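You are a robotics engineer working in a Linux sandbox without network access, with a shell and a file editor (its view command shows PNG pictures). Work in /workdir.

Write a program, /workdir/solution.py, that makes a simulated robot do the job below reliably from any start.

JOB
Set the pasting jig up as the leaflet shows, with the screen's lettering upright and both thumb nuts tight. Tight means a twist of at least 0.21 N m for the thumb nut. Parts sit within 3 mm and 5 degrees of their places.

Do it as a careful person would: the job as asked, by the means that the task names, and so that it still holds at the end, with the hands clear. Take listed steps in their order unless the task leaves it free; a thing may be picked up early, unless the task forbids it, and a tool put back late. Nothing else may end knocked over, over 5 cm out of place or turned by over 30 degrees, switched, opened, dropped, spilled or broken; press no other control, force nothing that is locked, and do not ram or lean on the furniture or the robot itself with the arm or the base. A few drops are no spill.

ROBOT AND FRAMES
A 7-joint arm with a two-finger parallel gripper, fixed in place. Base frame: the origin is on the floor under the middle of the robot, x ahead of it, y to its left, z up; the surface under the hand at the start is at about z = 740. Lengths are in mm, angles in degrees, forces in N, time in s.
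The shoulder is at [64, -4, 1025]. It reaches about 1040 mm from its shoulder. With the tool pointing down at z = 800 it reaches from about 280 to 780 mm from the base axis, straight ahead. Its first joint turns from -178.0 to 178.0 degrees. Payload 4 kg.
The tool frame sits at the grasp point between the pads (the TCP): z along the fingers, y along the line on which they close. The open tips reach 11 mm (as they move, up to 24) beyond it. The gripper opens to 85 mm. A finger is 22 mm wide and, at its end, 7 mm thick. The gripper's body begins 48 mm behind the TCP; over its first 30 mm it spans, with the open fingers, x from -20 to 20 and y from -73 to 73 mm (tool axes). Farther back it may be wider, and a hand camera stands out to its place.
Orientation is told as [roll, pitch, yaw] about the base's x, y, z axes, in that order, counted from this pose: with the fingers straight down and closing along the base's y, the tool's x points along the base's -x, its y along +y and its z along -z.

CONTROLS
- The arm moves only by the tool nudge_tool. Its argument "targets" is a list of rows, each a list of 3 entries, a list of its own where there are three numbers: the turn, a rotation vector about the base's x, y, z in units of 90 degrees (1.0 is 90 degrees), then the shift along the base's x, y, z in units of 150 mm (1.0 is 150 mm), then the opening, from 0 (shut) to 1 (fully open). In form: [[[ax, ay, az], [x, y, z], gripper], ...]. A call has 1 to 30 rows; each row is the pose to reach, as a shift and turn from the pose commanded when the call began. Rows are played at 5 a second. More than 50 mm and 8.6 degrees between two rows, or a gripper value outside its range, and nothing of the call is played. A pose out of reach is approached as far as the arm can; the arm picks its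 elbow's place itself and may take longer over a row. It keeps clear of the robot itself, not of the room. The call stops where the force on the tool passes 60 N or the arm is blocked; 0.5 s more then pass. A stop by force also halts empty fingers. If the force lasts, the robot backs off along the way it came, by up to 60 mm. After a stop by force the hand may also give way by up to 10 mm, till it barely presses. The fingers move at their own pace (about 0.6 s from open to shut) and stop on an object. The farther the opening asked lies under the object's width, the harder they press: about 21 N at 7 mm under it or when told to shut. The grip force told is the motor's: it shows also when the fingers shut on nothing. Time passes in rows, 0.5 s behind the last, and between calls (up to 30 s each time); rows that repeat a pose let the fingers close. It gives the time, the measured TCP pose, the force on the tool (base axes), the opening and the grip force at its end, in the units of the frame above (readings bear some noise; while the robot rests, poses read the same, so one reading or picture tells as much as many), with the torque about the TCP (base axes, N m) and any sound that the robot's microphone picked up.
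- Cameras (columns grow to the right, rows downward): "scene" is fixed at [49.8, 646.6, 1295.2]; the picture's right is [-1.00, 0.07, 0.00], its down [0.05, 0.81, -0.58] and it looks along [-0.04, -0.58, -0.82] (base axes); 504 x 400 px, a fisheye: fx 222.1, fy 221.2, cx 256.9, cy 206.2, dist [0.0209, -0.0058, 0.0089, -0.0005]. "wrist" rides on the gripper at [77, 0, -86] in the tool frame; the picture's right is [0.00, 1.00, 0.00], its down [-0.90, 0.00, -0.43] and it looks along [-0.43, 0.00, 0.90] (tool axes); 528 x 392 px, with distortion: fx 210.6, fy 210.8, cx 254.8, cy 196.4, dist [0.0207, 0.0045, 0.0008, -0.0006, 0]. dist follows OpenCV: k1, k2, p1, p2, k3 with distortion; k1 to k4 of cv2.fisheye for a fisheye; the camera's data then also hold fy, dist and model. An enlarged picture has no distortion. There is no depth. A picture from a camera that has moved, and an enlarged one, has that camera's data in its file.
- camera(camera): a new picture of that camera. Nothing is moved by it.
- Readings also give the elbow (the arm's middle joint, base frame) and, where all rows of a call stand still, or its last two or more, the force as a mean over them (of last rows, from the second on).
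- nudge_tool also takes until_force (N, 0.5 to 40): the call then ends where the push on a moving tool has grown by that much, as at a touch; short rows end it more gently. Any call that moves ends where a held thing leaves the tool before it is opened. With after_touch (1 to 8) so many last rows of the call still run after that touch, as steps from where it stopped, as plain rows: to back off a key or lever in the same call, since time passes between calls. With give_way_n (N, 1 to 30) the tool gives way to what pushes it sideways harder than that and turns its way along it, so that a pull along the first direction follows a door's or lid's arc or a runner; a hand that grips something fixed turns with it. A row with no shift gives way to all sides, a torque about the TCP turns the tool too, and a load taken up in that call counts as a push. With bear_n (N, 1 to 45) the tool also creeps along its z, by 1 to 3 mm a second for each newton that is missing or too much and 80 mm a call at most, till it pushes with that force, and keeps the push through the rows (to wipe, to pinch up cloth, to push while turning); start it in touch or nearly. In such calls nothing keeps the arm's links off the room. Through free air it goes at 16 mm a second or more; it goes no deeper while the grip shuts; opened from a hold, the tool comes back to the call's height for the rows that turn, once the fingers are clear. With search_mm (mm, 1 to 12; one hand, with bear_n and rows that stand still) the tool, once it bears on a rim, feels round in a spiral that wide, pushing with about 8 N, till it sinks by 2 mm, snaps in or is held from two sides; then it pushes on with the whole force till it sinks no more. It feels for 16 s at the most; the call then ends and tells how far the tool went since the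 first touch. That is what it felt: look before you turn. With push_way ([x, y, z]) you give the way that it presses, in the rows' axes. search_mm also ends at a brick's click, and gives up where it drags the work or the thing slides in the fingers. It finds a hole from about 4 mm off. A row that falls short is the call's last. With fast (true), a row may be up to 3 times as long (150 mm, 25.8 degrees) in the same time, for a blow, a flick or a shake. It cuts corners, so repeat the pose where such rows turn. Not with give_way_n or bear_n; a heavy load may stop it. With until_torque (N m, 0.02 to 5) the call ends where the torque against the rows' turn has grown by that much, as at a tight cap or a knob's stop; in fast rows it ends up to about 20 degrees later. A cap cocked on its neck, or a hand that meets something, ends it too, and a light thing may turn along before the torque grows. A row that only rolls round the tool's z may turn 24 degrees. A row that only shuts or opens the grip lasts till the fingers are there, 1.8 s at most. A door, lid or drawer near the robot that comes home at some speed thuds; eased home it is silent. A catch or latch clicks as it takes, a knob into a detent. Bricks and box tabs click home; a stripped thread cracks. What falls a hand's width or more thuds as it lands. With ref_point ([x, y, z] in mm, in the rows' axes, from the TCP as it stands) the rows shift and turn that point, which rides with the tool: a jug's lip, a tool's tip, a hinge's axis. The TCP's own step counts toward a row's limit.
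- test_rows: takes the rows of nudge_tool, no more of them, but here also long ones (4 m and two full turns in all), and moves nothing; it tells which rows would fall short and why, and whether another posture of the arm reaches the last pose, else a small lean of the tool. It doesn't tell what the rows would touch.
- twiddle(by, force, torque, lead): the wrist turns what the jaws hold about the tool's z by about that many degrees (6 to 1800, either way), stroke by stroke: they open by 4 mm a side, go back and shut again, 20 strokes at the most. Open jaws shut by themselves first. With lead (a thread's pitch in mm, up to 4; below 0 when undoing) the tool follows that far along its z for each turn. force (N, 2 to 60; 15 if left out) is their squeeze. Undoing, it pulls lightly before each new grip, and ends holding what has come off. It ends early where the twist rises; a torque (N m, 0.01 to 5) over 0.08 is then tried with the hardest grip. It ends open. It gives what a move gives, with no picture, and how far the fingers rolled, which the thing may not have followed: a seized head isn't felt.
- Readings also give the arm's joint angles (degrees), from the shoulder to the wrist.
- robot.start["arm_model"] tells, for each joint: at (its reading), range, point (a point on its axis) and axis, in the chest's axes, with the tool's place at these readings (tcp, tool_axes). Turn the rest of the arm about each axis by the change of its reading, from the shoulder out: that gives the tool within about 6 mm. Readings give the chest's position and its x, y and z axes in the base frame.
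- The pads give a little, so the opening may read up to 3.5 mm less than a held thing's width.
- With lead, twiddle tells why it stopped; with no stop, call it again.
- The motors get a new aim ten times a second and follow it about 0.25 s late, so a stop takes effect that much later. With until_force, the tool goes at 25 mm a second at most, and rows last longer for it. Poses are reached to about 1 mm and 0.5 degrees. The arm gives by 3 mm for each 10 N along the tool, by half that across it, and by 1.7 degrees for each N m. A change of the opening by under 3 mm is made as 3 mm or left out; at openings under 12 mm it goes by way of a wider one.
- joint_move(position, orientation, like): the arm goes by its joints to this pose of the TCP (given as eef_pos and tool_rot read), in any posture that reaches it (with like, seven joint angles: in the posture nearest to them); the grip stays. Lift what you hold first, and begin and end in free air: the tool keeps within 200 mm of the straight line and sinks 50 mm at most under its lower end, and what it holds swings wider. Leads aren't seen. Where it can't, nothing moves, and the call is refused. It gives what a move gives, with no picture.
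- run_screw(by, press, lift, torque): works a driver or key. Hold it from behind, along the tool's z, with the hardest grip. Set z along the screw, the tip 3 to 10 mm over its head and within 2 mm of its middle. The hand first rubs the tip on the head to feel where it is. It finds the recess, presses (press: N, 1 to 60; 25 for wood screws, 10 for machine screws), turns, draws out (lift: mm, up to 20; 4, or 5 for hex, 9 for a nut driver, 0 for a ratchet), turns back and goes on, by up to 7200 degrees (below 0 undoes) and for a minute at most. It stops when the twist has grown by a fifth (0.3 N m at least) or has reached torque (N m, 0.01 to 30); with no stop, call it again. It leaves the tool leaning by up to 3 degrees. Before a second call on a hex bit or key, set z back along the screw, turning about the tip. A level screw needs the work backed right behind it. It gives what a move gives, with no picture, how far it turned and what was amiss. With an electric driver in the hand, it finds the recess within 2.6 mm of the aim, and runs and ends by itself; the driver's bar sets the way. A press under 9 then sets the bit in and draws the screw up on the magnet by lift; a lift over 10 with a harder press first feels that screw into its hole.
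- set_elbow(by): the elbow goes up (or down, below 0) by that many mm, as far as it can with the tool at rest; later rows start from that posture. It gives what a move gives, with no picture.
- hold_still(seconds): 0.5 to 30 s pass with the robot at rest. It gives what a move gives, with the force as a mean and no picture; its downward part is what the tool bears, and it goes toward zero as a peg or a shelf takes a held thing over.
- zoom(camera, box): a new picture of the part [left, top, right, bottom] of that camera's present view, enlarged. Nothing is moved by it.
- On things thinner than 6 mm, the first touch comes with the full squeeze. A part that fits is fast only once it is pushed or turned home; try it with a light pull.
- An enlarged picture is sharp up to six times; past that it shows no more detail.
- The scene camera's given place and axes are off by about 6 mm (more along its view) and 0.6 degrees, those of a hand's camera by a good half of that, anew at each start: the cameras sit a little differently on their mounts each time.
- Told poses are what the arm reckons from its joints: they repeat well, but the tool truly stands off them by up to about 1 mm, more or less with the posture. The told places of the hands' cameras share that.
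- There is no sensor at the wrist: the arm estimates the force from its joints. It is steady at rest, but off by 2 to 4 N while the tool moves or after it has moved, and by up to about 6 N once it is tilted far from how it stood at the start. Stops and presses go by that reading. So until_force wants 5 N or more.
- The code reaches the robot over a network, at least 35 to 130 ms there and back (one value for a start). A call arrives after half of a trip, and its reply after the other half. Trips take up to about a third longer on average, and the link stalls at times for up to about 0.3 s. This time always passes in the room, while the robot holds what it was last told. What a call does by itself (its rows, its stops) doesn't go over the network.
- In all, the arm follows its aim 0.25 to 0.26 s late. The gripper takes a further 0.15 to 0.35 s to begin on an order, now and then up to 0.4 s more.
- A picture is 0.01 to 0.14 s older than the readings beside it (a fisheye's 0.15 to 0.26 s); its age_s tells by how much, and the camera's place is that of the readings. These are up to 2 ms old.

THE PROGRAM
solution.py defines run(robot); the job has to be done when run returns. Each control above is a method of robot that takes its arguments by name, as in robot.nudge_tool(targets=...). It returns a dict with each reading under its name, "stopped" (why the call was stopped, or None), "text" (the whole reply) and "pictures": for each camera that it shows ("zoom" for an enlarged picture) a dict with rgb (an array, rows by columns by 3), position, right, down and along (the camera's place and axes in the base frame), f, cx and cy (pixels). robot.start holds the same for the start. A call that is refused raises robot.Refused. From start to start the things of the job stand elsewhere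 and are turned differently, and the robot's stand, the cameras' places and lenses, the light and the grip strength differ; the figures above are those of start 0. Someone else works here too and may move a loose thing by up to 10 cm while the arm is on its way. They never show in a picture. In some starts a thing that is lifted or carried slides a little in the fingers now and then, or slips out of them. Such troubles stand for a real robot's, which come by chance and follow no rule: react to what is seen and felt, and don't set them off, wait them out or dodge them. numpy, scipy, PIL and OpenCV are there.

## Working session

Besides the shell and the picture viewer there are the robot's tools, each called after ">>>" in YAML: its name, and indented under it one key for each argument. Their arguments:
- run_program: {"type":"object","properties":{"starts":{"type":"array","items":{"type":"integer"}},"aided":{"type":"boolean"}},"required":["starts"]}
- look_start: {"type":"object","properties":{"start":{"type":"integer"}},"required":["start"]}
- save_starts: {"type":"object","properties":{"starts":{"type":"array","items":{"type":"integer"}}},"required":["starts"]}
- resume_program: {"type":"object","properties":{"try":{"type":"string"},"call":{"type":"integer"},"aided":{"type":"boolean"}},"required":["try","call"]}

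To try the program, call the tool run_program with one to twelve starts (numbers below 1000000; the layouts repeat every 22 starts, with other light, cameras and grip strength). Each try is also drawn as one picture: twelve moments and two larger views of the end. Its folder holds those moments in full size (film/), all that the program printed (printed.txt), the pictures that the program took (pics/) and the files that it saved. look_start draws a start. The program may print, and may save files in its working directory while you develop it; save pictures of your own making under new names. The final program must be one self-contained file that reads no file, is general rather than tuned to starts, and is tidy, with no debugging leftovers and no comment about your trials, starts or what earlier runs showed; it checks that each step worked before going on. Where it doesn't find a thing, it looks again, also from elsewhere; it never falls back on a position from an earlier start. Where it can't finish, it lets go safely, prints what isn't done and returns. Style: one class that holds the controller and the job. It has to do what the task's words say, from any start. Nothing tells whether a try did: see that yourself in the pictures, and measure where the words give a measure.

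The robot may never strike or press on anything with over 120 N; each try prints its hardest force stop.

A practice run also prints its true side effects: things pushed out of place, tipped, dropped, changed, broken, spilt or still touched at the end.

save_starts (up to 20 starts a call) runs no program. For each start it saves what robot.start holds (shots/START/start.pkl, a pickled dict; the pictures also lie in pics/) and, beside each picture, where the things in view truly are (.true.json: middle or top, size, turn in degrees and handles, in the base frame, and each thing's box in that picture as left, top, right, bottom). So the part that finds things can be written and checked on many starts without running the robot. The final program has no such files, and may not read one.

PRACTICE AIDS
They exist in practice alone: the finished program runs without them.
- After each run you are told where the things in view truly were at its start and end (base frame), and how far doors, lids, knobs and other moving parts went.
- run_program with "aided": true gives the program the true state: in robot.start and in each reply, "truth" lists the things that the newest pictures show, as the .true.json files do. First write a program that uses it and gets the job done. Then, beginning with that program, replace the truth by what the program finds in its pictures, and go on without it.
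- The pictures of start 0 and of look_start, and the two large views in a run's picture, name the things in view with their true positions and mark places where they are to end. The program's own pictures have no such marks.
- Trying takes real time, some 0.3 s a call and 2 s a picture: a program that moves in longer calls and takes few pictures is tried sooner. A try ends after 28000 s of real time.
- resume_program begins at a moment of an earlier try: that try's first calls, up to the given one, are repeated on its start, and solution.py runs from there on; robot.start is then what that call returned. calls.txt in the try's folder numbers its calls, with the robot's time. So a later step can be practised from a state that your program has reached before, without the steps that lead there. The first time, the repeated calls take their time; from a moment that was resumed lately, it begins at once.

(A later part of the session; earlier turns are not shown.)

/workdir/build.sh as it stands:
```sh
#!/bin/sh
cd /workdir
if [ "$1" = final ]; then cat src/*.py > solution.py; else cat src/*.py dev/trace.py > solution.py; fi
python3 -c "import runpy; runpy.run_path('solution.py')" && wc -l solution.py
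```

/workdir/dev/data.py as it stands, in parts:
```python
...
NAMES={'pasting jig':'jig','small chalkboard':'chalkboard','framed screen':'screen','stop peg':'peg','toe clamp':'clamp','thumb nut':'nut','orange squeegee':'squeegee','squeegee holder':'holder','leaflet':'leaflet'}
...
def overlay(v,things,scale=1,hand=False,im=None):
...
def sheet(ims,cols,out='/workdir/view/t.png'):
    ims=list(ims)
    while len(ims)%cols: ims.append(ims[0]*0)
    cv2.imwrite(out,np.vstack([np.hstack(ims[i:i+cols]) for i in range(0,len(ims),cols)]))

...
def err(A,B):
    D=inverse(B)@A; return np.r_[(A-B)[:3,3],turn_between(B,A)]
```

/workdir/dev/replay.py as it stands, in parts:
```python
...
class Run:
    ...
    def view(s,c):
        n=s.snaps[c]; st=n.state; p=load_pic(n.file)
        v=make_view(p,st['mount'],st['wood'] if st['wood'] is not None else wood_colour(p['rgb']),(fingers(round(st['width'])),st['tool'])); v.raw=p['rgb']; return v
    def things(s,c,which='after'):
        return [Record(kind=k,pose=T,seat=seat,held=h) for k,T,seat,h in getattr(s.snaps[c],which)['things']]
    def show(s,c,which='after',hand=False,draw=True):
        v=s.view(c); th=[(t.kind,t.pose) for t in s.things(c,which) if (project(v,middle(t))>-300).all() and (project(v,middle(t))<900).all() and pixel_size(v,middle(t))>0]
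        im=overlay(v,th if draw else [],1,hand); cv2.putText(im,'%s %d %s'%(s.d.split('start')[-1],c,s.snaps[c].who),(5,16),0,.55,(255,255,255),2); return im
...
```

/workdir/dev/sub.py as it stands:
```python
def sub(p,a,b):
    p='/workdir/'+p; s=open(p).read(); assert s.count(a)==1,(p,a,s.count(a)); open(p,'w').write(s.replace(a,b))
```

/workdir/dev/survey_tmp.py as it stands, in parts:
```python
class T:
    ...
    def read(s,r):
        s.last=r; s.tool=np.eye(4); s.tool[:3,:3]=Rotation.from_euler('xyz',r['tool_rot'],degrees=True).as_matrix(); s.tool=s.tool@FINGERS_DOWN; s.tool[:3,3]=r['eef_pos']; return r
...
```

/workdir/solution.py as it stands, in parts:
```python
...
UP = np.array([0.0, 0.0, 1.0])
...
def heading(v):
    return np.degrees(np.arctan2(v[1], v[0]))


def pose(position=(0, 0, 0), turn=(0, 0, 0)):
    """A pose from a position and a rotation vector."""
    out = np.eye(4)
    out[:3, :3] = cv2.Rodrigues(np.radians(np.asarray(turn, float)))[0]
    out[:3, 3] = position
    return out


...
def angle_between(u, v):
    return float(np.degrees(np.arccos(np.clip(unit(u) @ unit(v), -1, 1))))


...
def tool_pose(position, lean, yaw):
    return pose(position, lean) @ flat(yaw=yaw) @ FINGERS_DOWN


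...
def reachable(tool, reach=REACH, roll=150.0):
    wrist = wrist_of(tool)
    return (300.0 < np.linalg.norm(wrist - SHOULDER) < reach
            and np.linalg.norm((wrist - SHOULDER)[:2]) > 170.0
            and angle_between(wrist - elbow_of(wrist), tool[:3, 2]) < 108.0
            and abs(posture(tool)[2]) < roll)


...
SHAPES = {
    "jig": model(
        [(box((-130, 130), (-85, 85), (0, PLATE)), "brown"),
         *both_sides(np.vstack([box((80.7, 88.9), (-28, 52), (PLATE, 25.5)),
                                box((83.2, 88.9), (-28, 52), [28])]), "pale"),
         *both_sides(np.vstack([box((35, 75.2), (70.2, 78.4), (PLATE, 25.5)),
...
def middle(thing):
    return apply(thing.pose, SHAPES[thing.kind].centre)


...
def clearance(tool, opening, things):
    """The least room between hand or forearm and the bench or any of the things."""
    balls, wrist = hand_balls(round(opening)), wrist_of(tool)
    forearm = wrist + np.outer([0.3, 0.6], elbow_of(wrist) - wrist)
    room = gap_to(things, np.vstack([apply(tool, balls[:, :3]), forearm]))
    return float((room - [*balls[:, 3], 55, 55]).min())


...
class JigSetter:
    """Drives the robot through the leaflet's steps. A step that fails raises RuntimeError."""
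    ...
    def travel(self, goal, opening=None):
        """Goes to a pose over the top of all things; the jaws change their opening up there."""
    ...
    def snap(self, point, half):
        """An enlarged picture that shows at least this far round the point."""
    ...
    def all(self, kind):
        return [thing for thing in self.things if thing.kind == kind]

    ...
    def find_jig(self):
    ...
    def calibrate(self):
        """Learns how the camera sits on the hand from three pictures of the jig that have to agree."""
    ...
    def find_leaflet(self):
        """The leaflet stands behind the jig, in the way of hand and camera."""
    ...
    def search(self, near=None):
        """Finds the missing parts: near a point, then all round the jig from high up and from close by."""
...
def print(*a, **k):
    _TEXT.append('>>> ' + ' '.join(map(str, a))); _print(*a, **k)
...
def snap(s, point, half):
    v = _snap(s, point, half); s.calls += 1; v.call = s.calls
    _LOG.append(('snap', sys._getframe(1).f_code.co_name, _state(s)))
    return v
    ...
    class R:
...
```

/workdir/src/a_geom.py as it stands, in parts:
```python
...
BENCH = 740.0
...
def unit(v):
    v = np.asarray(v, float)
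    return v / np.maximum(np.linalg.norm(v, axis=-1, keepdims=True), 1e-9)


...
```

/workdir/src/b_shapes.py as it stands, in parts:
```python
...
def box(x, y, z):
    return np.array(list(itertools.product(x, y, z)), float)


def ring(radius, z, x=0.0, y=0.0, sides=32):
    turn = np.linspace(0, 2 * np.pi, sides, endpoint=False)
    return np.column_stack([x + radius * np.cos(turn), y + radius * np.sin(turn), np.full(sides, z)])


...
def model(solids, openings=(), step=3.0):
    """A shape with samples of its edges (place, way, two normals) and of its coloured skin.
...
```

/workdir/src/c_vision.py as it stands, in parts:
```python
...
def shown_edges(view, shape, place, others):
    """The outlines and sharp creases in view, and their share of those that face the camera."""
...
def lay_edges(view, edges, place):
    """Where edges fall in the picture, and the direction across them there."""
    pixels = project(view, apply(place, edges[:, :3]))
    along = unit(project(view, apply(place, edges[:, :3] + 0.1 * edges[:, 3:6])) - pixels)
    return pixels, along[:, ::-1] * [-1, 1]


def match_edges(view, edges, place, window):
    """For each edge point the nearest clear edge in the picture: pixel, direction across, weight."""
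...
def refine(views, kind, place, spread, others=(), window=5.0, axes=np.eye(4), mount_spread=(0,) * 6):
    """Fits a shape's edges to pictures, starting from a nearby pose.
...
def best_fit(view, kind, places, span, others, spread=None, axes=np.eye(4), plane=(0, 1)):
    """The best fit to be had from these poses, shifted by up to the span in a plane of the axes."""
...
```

View /workdir/view/t.png

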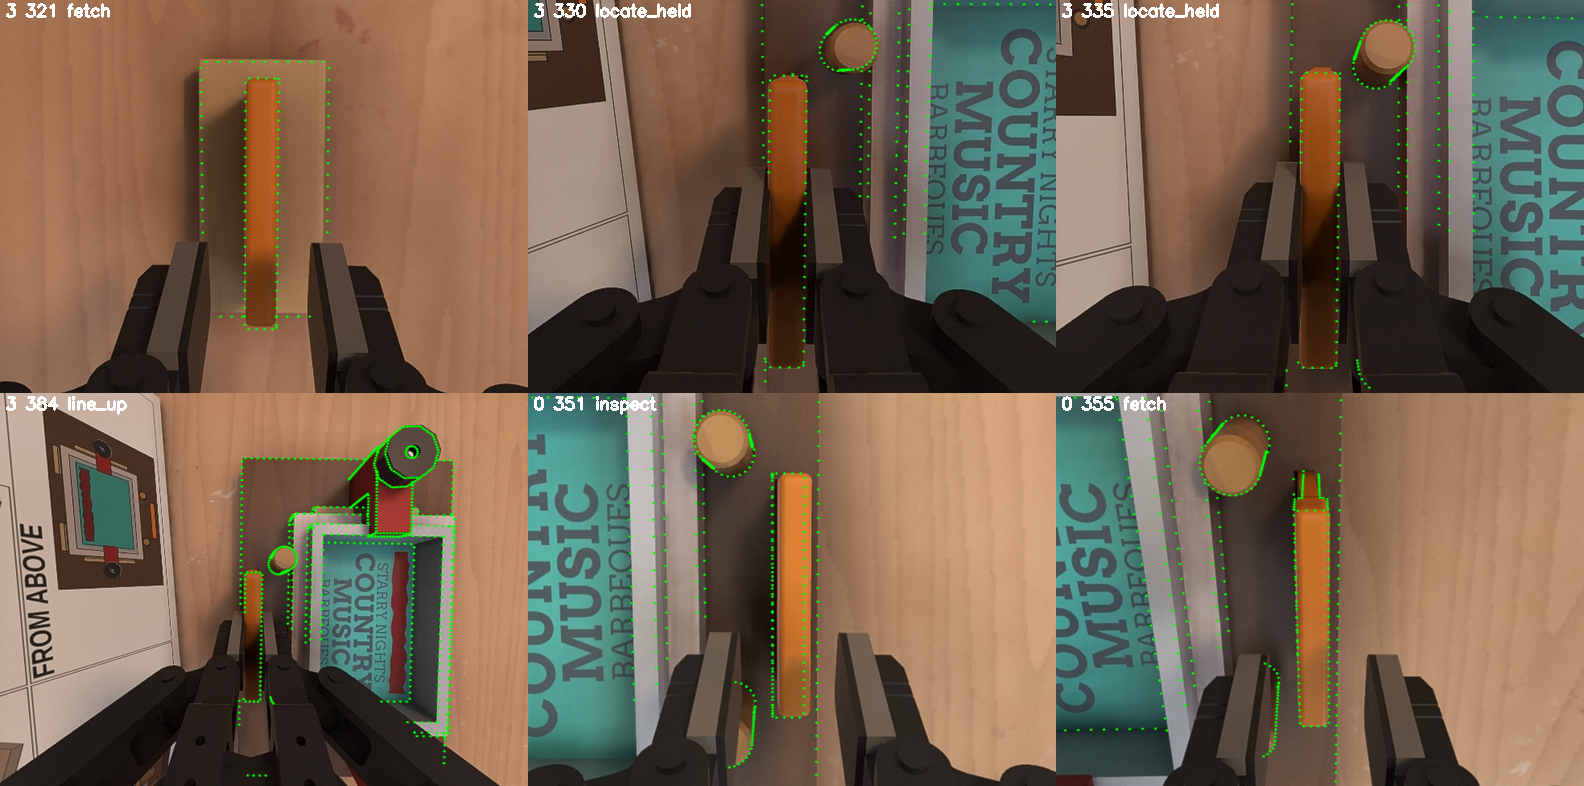

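```bash
cd /workdir && cat > dev/slides.py <<'EOF'
exec(open('/workdir/dev/replay.py').read())
INV={v:k for k,v in NAMES.items()}
for d in sorted(sum([glob.glob('/workdir/runs/'+a+'*') for a in sys.argv[1:]],[])):
    if not os.path.exists(d+'/log.pkl'): continue
    r=Run(d); out=[]
    for c,n in r.snaps.items():
        if n.who!='locate_held' or not n.truth: continue
        b=[t for t in r.things(c,'state') if t.held]; a=[t for t in r.things(c) if t.held]
        if not a: continue
        b,a=b[0],a[0]; tr=[t for t in n.truth if t['name']==INV[b.kind]]
        if not tr: continue
        t=min(tr,key=lambda t:np.linalg.norm(t['centre']-middle(b))); R=n.state['tool'][:3,:3]
        eb=R.T@(t['centre']-middle(b)); ea=R.T@(t['centre']-middle(a)); tb,ta=[angle_between(x.pose[:3,2],UP) for x in (b,a)]
        if np.abs(eb).max()>2.6 or np.abs(ea).max()>2.6 or abs(ta-t['tilt'])>1.7 or abs(tb-t['tilt'])>1.7: print(d[14:],c,b.kind,'truth-prior',eb.round(1),'truth-fit',ea.round(1),'tilt true/prior/fit',t['tilt'],round(tb,1),round(ta,1))
EOF
python3 dev/slides.py 020 021
cat > dev/photo.py <<'EOF'

def run(robot):
    s = JigSetter(robot); s.find_jig(); s.calibrate(); s.find_leaflet(); s.last_seen=None; s.search()
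    for kind in ('squeegee', 'clamp', 'peg'):
        t = min(s.all(kind), key=lambda t: np.linalg.norm(middle(t)[:2]))
        for yaw in (0, 45, 90, 135, 180, 225, 270, 315):
            tool = tool_pose((0, 0, 0), (0, 0, 0), heading(t.pose[:3, 0]) + yaw)
            tool[:3, 3] = middle(t) - tool[:3, :3] @ np.array([-45, 0, 75 if kind != 'clamp' else 70])
            if reachable(tool) and clearance(tool, 85, s.things) > 8:
                s.travel(tool, 85); s.snap(middle(t), SHAPES[kind].radius * 1.05)
    pickle.dump(_LOG, open('log.pkl', 'wb'))
EOF
./build.sh; cat dev/photo.py >> solution.py
```

```text
020_start0 146 clamp truth-prior [2.6 0.4 0.5] truth-fit [0.7 0.3 8.6] tilt true/prior/fit 0 0.1 8.3
020_start0 151 clamp truth-prior [0.5 0.5 7. ] truth-fit [ 1.9 -0.6 -1.4] tilt true/prior/fit 8 0.2 8.4
020_start21 58 peg truth-prior [ 2.7 -0.  -2.5] truth-fit [ 1.7 -0.2 -0.9] tilt true/prior/fit 0 0.1 0.8
020_start21 136 clamp truth-prior [ 1.5 -0.4  2.3] truth-fit [ 1.6 -1.9 -0.4] tilt true/prior/fit 3 0.3 3.2
020_start21 191 nut truth-prior [1.6 0.  0.6] truth-fit [ 0.3 -0.8  2.3] tilt true/prior/fit 0 0.2 2.2
021_start0 66 peg truth-prior [ 1.1  0.3 -0.8] truth-fit [-0.1  0.6  5. ] tilt true/prior/fit 1 0.4 11.6
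021_start0 71 peg truth-prior [-1.1  0.1  4.6] truth-fit [-1.2  0.8  4.4] tilt true/prior/fit 5 0.2 0.4
021_start0 78 peg truth-prior [-1.6  0.6  4.3] truth-fit [-1.4  0.6  3.7] tilt true/prior/fit 3 0.2 0.9
021_start0 83 peg truth-prior [-1.4  0.6  3.9] truth-fit [-1.2  0.4  2.9] tilt true/prior/fit 2 0.1 0.6
021_start0 87 peg truth-prior [-0.9  1.6  2.8] truth-fit [0.4 0.8 1.7] tilt true/prior/fit 1 0.4 0.4
021_start0 367 squeegee truth-prior [ 2.3 -1.6 -2.9] truth-fit [ 2.2 -1.9 -2.9] tilt true/prior/fit 1 0.0 0.4
021_start0 373 squeegee truth-prior [ 2.3 -1.2 -3. ] truth-fit [ 2.  -1.3 -2.7] tilt true/prior/fit 0 0.2 0.2
021_start19 56 peg truth-prior [ 1.9 -0.5 -0.8] truth-fit [ 1.7 -1.9 -1.2] tilt true/prior/fit 2 0.3 2.4
021_start19 370 squeegee truth-prior [ 5.  2. 11.] truth-fit [4.  0.6 9. ] tilt true/prior/fit 6 0.3 3.5
021_start19 375 squeegee truth-prior [4.1 0.4 8.5] truth-fit [ 2.5 -0.  -1.9] tilt true/prior/fit 7 0.1 6.1
021_start21 35 chalkboard truth-prior [-0.4 -0.5  7.6] truth-fit [ 0.3 -1.5  0.5] tilt true/prior/fit 2 0.2 1.9
021_start21 156 clamp truth-prior [ 1.3 -0.2  1.6] truth-fit [ 1.6 -1.7 -0.3] tilt true/prior/fit 3 0.3 3.3
021_start21 217 nut truth-prior [ 0.4 -0.1 -3. ] truth-fit [ 1.7 -0.7 -0.2] tilt true/prior/fit 0 0.2 0.7
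021_start3 330 squeegee truth-prior [ 0.4 -0.2  0.5] truth-fit [ 4.   1.2 -2.5] tilt true/prior/fit 1 0.2 8.9
021_start3 335 squeegee truth-prior [ 3.7  1.6 -2.5] truth-fit [ 3.6  1.9 -3.4] tilt true/prior/fit 10 0.2 4.4
021_start3 341 squeegee truth-prior [ 4.3  1.7 -4.1] truth-fit [ 3.8  1.5 -3.9] tilt true/prior/fit 6 0.4 0.6
021_start3 348 squeegee truth-prior [ 3.9  1.5 -3.4] truth-fit [ 4.   1.5 -3.6] tilt true/prior/fit 5 0.1 0.0
021_start3 353 squeegee truth-prior [ 3.9  1.1 -4.1] truth-fit [ 3.5  1.1 -3.8] tilt true/prior/fit 6 0.6 0.7
021_start3 360 squeegee truth-prior [ 3.3  0.9 -2.9] truth-fit [ 3.6  0.9 -3.1] tilt true/prior/fit 5 0.2 0.2
021_start3 365 squeegee truth-prior [ 3.4  1.1 -3.2] truth-fit [ 3.7  1.1 -3.1] tilt true/prior/fit 5 0.2 0.3
021_start3 372 squeegee truth-prior [ 3.9  1.1 -3.9] truth-fit [ 3.3  1.3 -3.7] tilt true/prior/fit 5 0.2 0.5
021_start3 377 squeegee truth-prior [ 2.6  1.  -3.1] truth-fit [ 2.7  0.9 -3.1] tilt true/prior/fit 5 0.3 0.1
021_start3 383 squeegee truth-prior [ 3.5  0.6 -3.1] truth-fit [ 3.7  0.6 -3.2] tilt true/prior/fit 5 0.5 0.6
1304 solution.py
```

>>> run_program:
  starts: [21]
  aided: true

```text
start 21: the program ran to its end; ended at 126 s after 75 calls; force stops 0; side effects: none; picture: runs/022_start21/film.png
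truly, at the start (base frame, mm): pasting jig middle [467.0, 389.0, 777.0], turned -45.0 degrees; small chalkboard middle [239.0, 366.0, 750.0], turned -48.0 degrees; framed screen middle [483.0, 109.0, 754.0], turned -39.0 degrees; toe clamp middle [220.0, 626.0, 761.0], turned -108.0 degrees; stop peg middle [339.0, 632.0, 765.0], turned -1.0 degrees; toe clamp middle [338.0, 553.0, 761.0], turned 158.0 degrees; stop peg middle [560.0, 506.0, 765.0], turned 159.0 degrees; orange squeegee middle [568.0, 200.0, 773.0], turned -15.0 degrees; thumb nut middle [697.0, 236.0, 748.0], turned 89.0 degrees; thumb nut middle [287.0, 234.0, 748.0], turned -98.0 degrees
truly, at the end (base frame, mm): pasting jig middle [467.0, 389.0, 777.0], turned -45.0 degrees; small chalkboard middle [239.0, 366.0, 750.0], turned -48.0 degrees; framed screen middle [483.0, 109.0, 754.0], turned -39.0 degrees; toe clamp middle [220.0, 626.0, 761.0], turned -108.0 degrees; stop peg middle [339.0, 632.0, 765.0], turned -1.0 degrees; toe clamp middle [338.0, 553.0, 761.0], turned 158.0 degrees; stop peg middle [560.0, 506.0, 765.0], turned 159.0 degrees; orange squeegee middle [568.0, 200.0, 773.0], turned -15.0 degrees; thumb nut middle [697.0, 236.0, 748.0], turned 89.0 degrees; white star middle [230.0, 965.0, 773.0], turned -45.0 degrees; spacer strip middle [73.0, 907.0, 756.0], turned -45.0 degrees; spacer strip middle [45.0, 880.0, 756.0], turned -45.0 degrees; spacer strip middle [100.0, 935.0, 756.0], turned -45.0 degrees; strip rest middle [73.0, 907.0, 746.0], turned -45.0 degrees; spacer strip middle [18.0, 852.0, 756.0], turned -45.0 degrees; spacer strip middle [128.0, 962.0, 756.0], turned -45.0 degrees
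```

```bash
cd /workdir && python3 - <<'EOF'
exec(open('/workdir/dev/replay.py').read())
r=Run('022_start21'); cs=[c for c,n in r.snaps.items() if n.who=='run']; print(cs)
sheet([r.show(c,draw=False) for c in (cs[0],cs[1],cs[2],cs[8],cs[9],cs[10],cs[13],cs[16],cs[17])],3)
EOF
```

```text
[27, 29, 31, 33, 35, 38, 41, 43, 46, 49, 52, 55, 58, 63, 68, 71, 73, 75]
```

View /workdir/view/t.png

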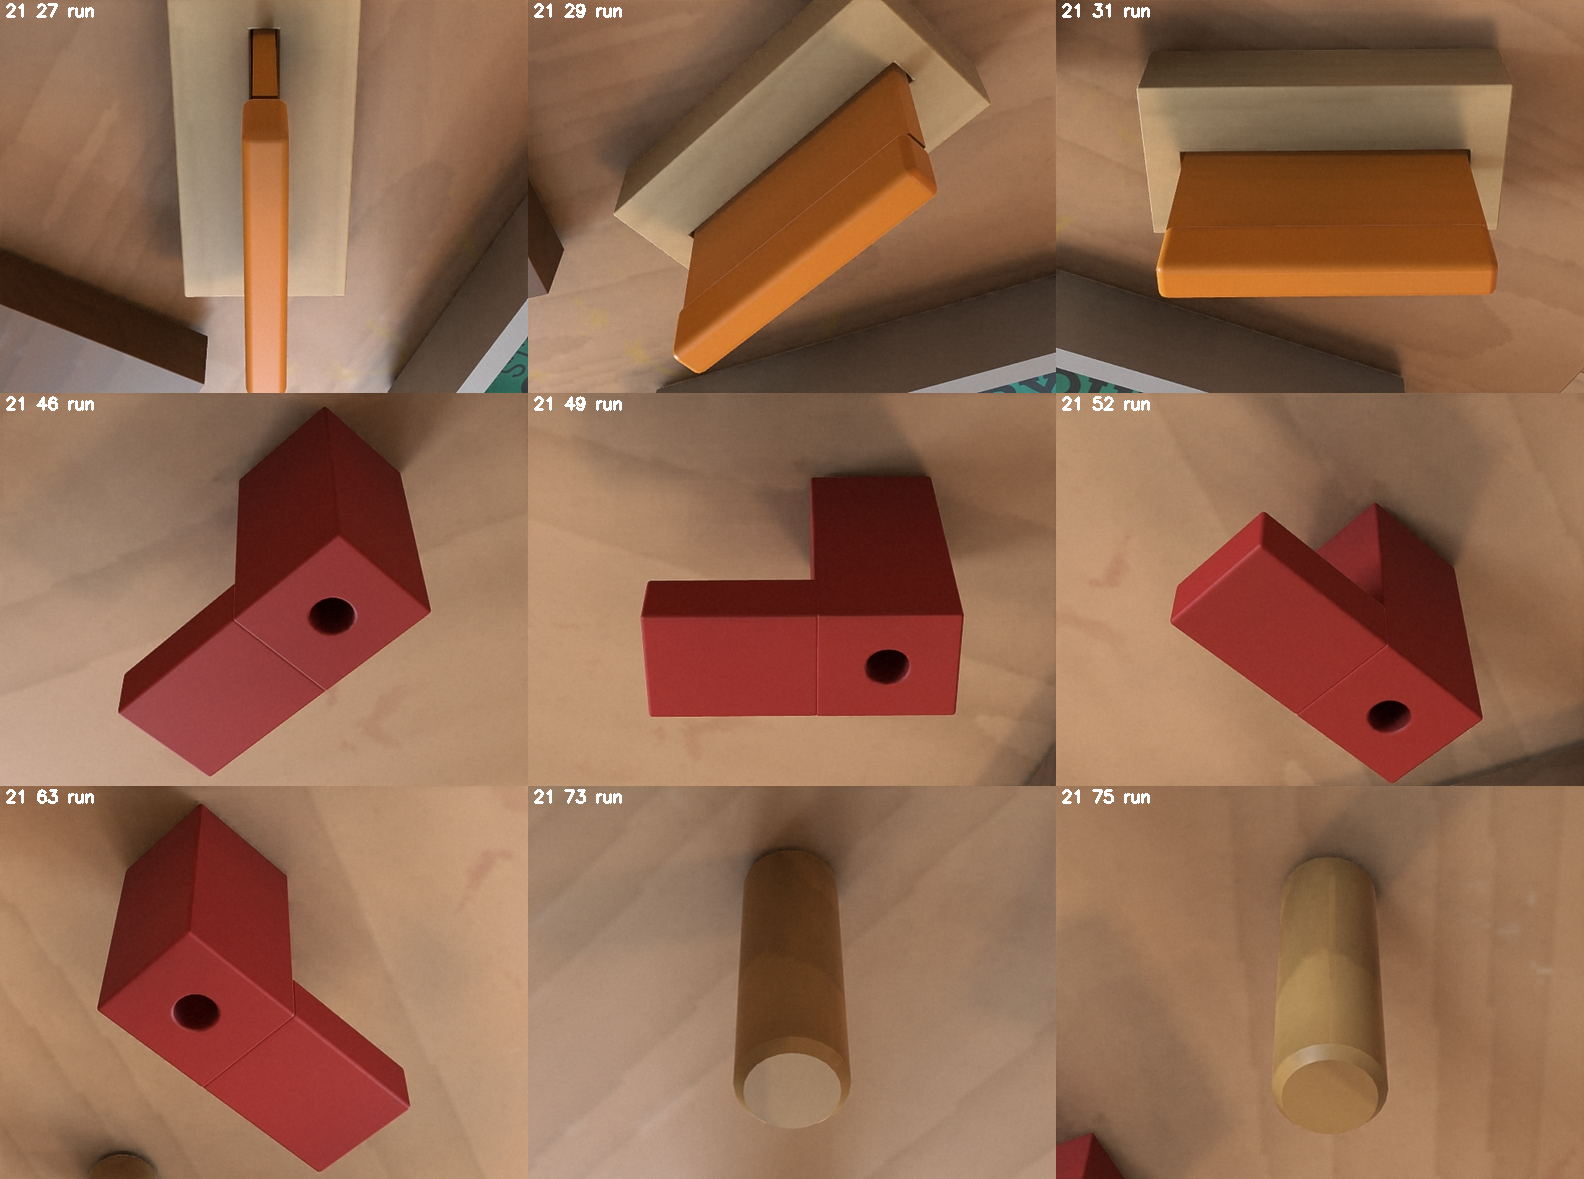

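```bash
cd /workdir && python3 - <<'EOF'
exec(open('/workdir/dev/sub.py').read())
sub('src/b_shapes.py','''def ring(radius''','''def rounded(x, y, z, radius):
    ways = unit([way for way in itertools.product((-1, 0, 1), repeat=3) if any(way)])
    core = box(*((low + radius, high - radius) for low, high in (x, y, z)))
    return np.vstack([corner + radius * ways[(ways * (corner - core.mean(axis=0)) >= 0).all(axis=1)] for corner in core])


def ring(radius''')
EOF
cat > dev/t14.py <<'EOF'
exec(open('/workdir/dev/replay.py').read())
import warnings; warnings.simplefilter('ignore')
kind=sys.argv[1]
def resid(v,kind,P,others=()):
    e,_=shown_edges(v,SHAPES[kind],P,others)
    px,ac,cl=match_edges(v,e,P,4.0); m=((px-lay_edges(v,e,P)[0])*ac).sum(1)
    return np.mean(np.where(cl>.25,np.log1p(np.minimum(m**2,9)/.5),np.log1p(18)))
MK={'clamp':(dict(b=12,f=12,w=11,h=42,t=32,l=40.7,r=3.5),lambda b,f,w,h,t,l,r: model([(box((-b,f),(-w,w),(0,h)),'red'),(box((-b,l),(-w,w),(t,h)),'red')],[ring(r,h,sides=16)],step=1.5)),
 'peg':(dict(R=8,r=6.5,c=1.5,h=50),lambda R,r,c,h: model([(np.vstack([ring(r,0),ring(R,c),ring(R,h-c),ring(r,h)]),'tan')],[ring(r,h)],step=1.5)),
 'squeegee':(dict(l=35,t=2.5,L=35,T=4.5,z=44,h=56,r=1.8),lambda l,t,L,T,z,h,r: model([(box((-l,l),(-t,t),(0,z+2)),'orange'),(rounded((-L,L),(-T,T),(z,h),r),'orange')],step=1.5))}
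r=Run('022_start21'); cs=[c for c,n in r.snaps.items() if n.who=='run']
cs={'squeegee':cs[:7],'clamp':cs[7:14],'peg':cs[14:]}[kind]; vs=[r.view(c) for c in cs]
th=r.things(cs[0]); t=min([t for t in th if t.kind==kind],key=lambda t:np.linalg.norm(middle(t)[:2])); oth=[o for o in th if o.kind=='holder']
p,mk=MK[kind]; SHAPES[kind]=mk(**p)
P=t.pose.copy(); P[2,3]=BENCH+5*(kind=='squeegee'); Ps=[best_fit(v,kind,[P],5,oth,(2,2,.3,.3,.3,2)).pose for v in vs]
P,M=refine(vs,kind,Ps[0],(2,2,.3,.3,.3,2),oth,10,mount_spread=(2,2,2,.2,.2,.2)); print(err(M,np.eye(4)))
for v in vs: v.eye=v.eye@M
def cost(p):
    SHAPES[kind]=mk(**p); Qs=[refine([v],kind,P,(.7,.7,.2,.1,.1,.3),oth,6)[0] for v in vs]
    return np.mean([resid(v,kind,Q,oth) for v,Q in zip(vs,Qs)]),Qs
best,Qs=cost(p); print(p,best)
for step in (.6,.3,.15):
    for k in p:
        for sg in (1,-1):
            while True:
                q=dict(p); q[k]=round(p[k]+sg*step,2); c,Q=cost(q)
                if c<best-1e-3: p,best,Qs=q,c,Q
                else: break
    print(p,best,flush=True)
cost(p); sheet([overlay(v,[(kind,Q)]+[(o.kind,o.pose) for o in oth]) for v,Q in list(zip(vs,Qs))[:3]],3,'view/t_%s.png'%kind)
EOF
export OMP_NUM_THREADS=1; (python3 dev/t14.py clamp > /tmp/a.txt 2>&1; python3 dev/t14.py peg >> /tmp/a.txt 2>&1) & python3 dev/t14.py squeegee; wait; cat /tmp/a.txt; python3 -c "
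import cv2,numpy as np
cv2.imwrite('view/t.png',np.vstack([cv2.imread('view/t_%s.png'%k) for k in ('squeegee','clamp','peg')]))"
```

```text
[-0.81 -1.15  0.45 -0.35  0.02  0.12]
{'l': 35, 't': 2.5, 'L': 35, 'T': 4.5, 'z': 44, 'h': 56, 'r': 1.8} 0.7649295293364832
{'l': 35, 't': 2.5, 'L': 35, 'T': 4.5, 'z': 42.8, 'h': 56, 'r': 1.8} 0.2643254451837927
{'l': 35, 't': 2.5, 'L': 35, 'T': 4.5, 'z': 42.8, 'h': 56, 'r': 1.8} 0.2643254451837927
{'l': 35, 't': 2.5, 'L': 35, 'T': 4.5, 'z': 42.8, 'h': 56, 'r': 1.8} 0.2643254451837927
[-1.15 -1.9  -1.69 -0.29  0.09  0.02]
{'b': 12, 'f': 12, 'w': 11, 'h': 42, 't': 32, 'l': 40.7, 'r': 3.5} 0.4696381935838668
{'b': 12, 'f': 12, 'w': 11, 'h': 42, 't': 32.6, 'l': 40.7, 'r': 4.1} 0.3841903075805613
{'b': 12, 'f': 12, 'w': 11, 'h': 42, 't': 32.6, 'l': 41.0, 'r': 3.8} 0.3538058292019623
{'b': 11.85, 'f': 12.15, 'w': 11, 'h': 42.15, 't': 32.6, 'l': 41.0, 'r': 3.95} 0.3325396352606749
[-1.01  0.46  0.24  0.2   0.08 -0.02]
{'R': 8, 'r': 6.5, 'c': 1.5, 'h': 50} 0.31150120953493166
{'R': 8, 'r': 6.5, 'c': 1.5, 'h': 50} 0.31150120953493166
{'R': 8, 'r': 6.5, 'c': 1.5, 'h': 50.3} 0.3091331863741424
{'R': 8, 'r': 6.65, 'c': 1.65, 'h': 50.15} 0.23868379345221472
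```

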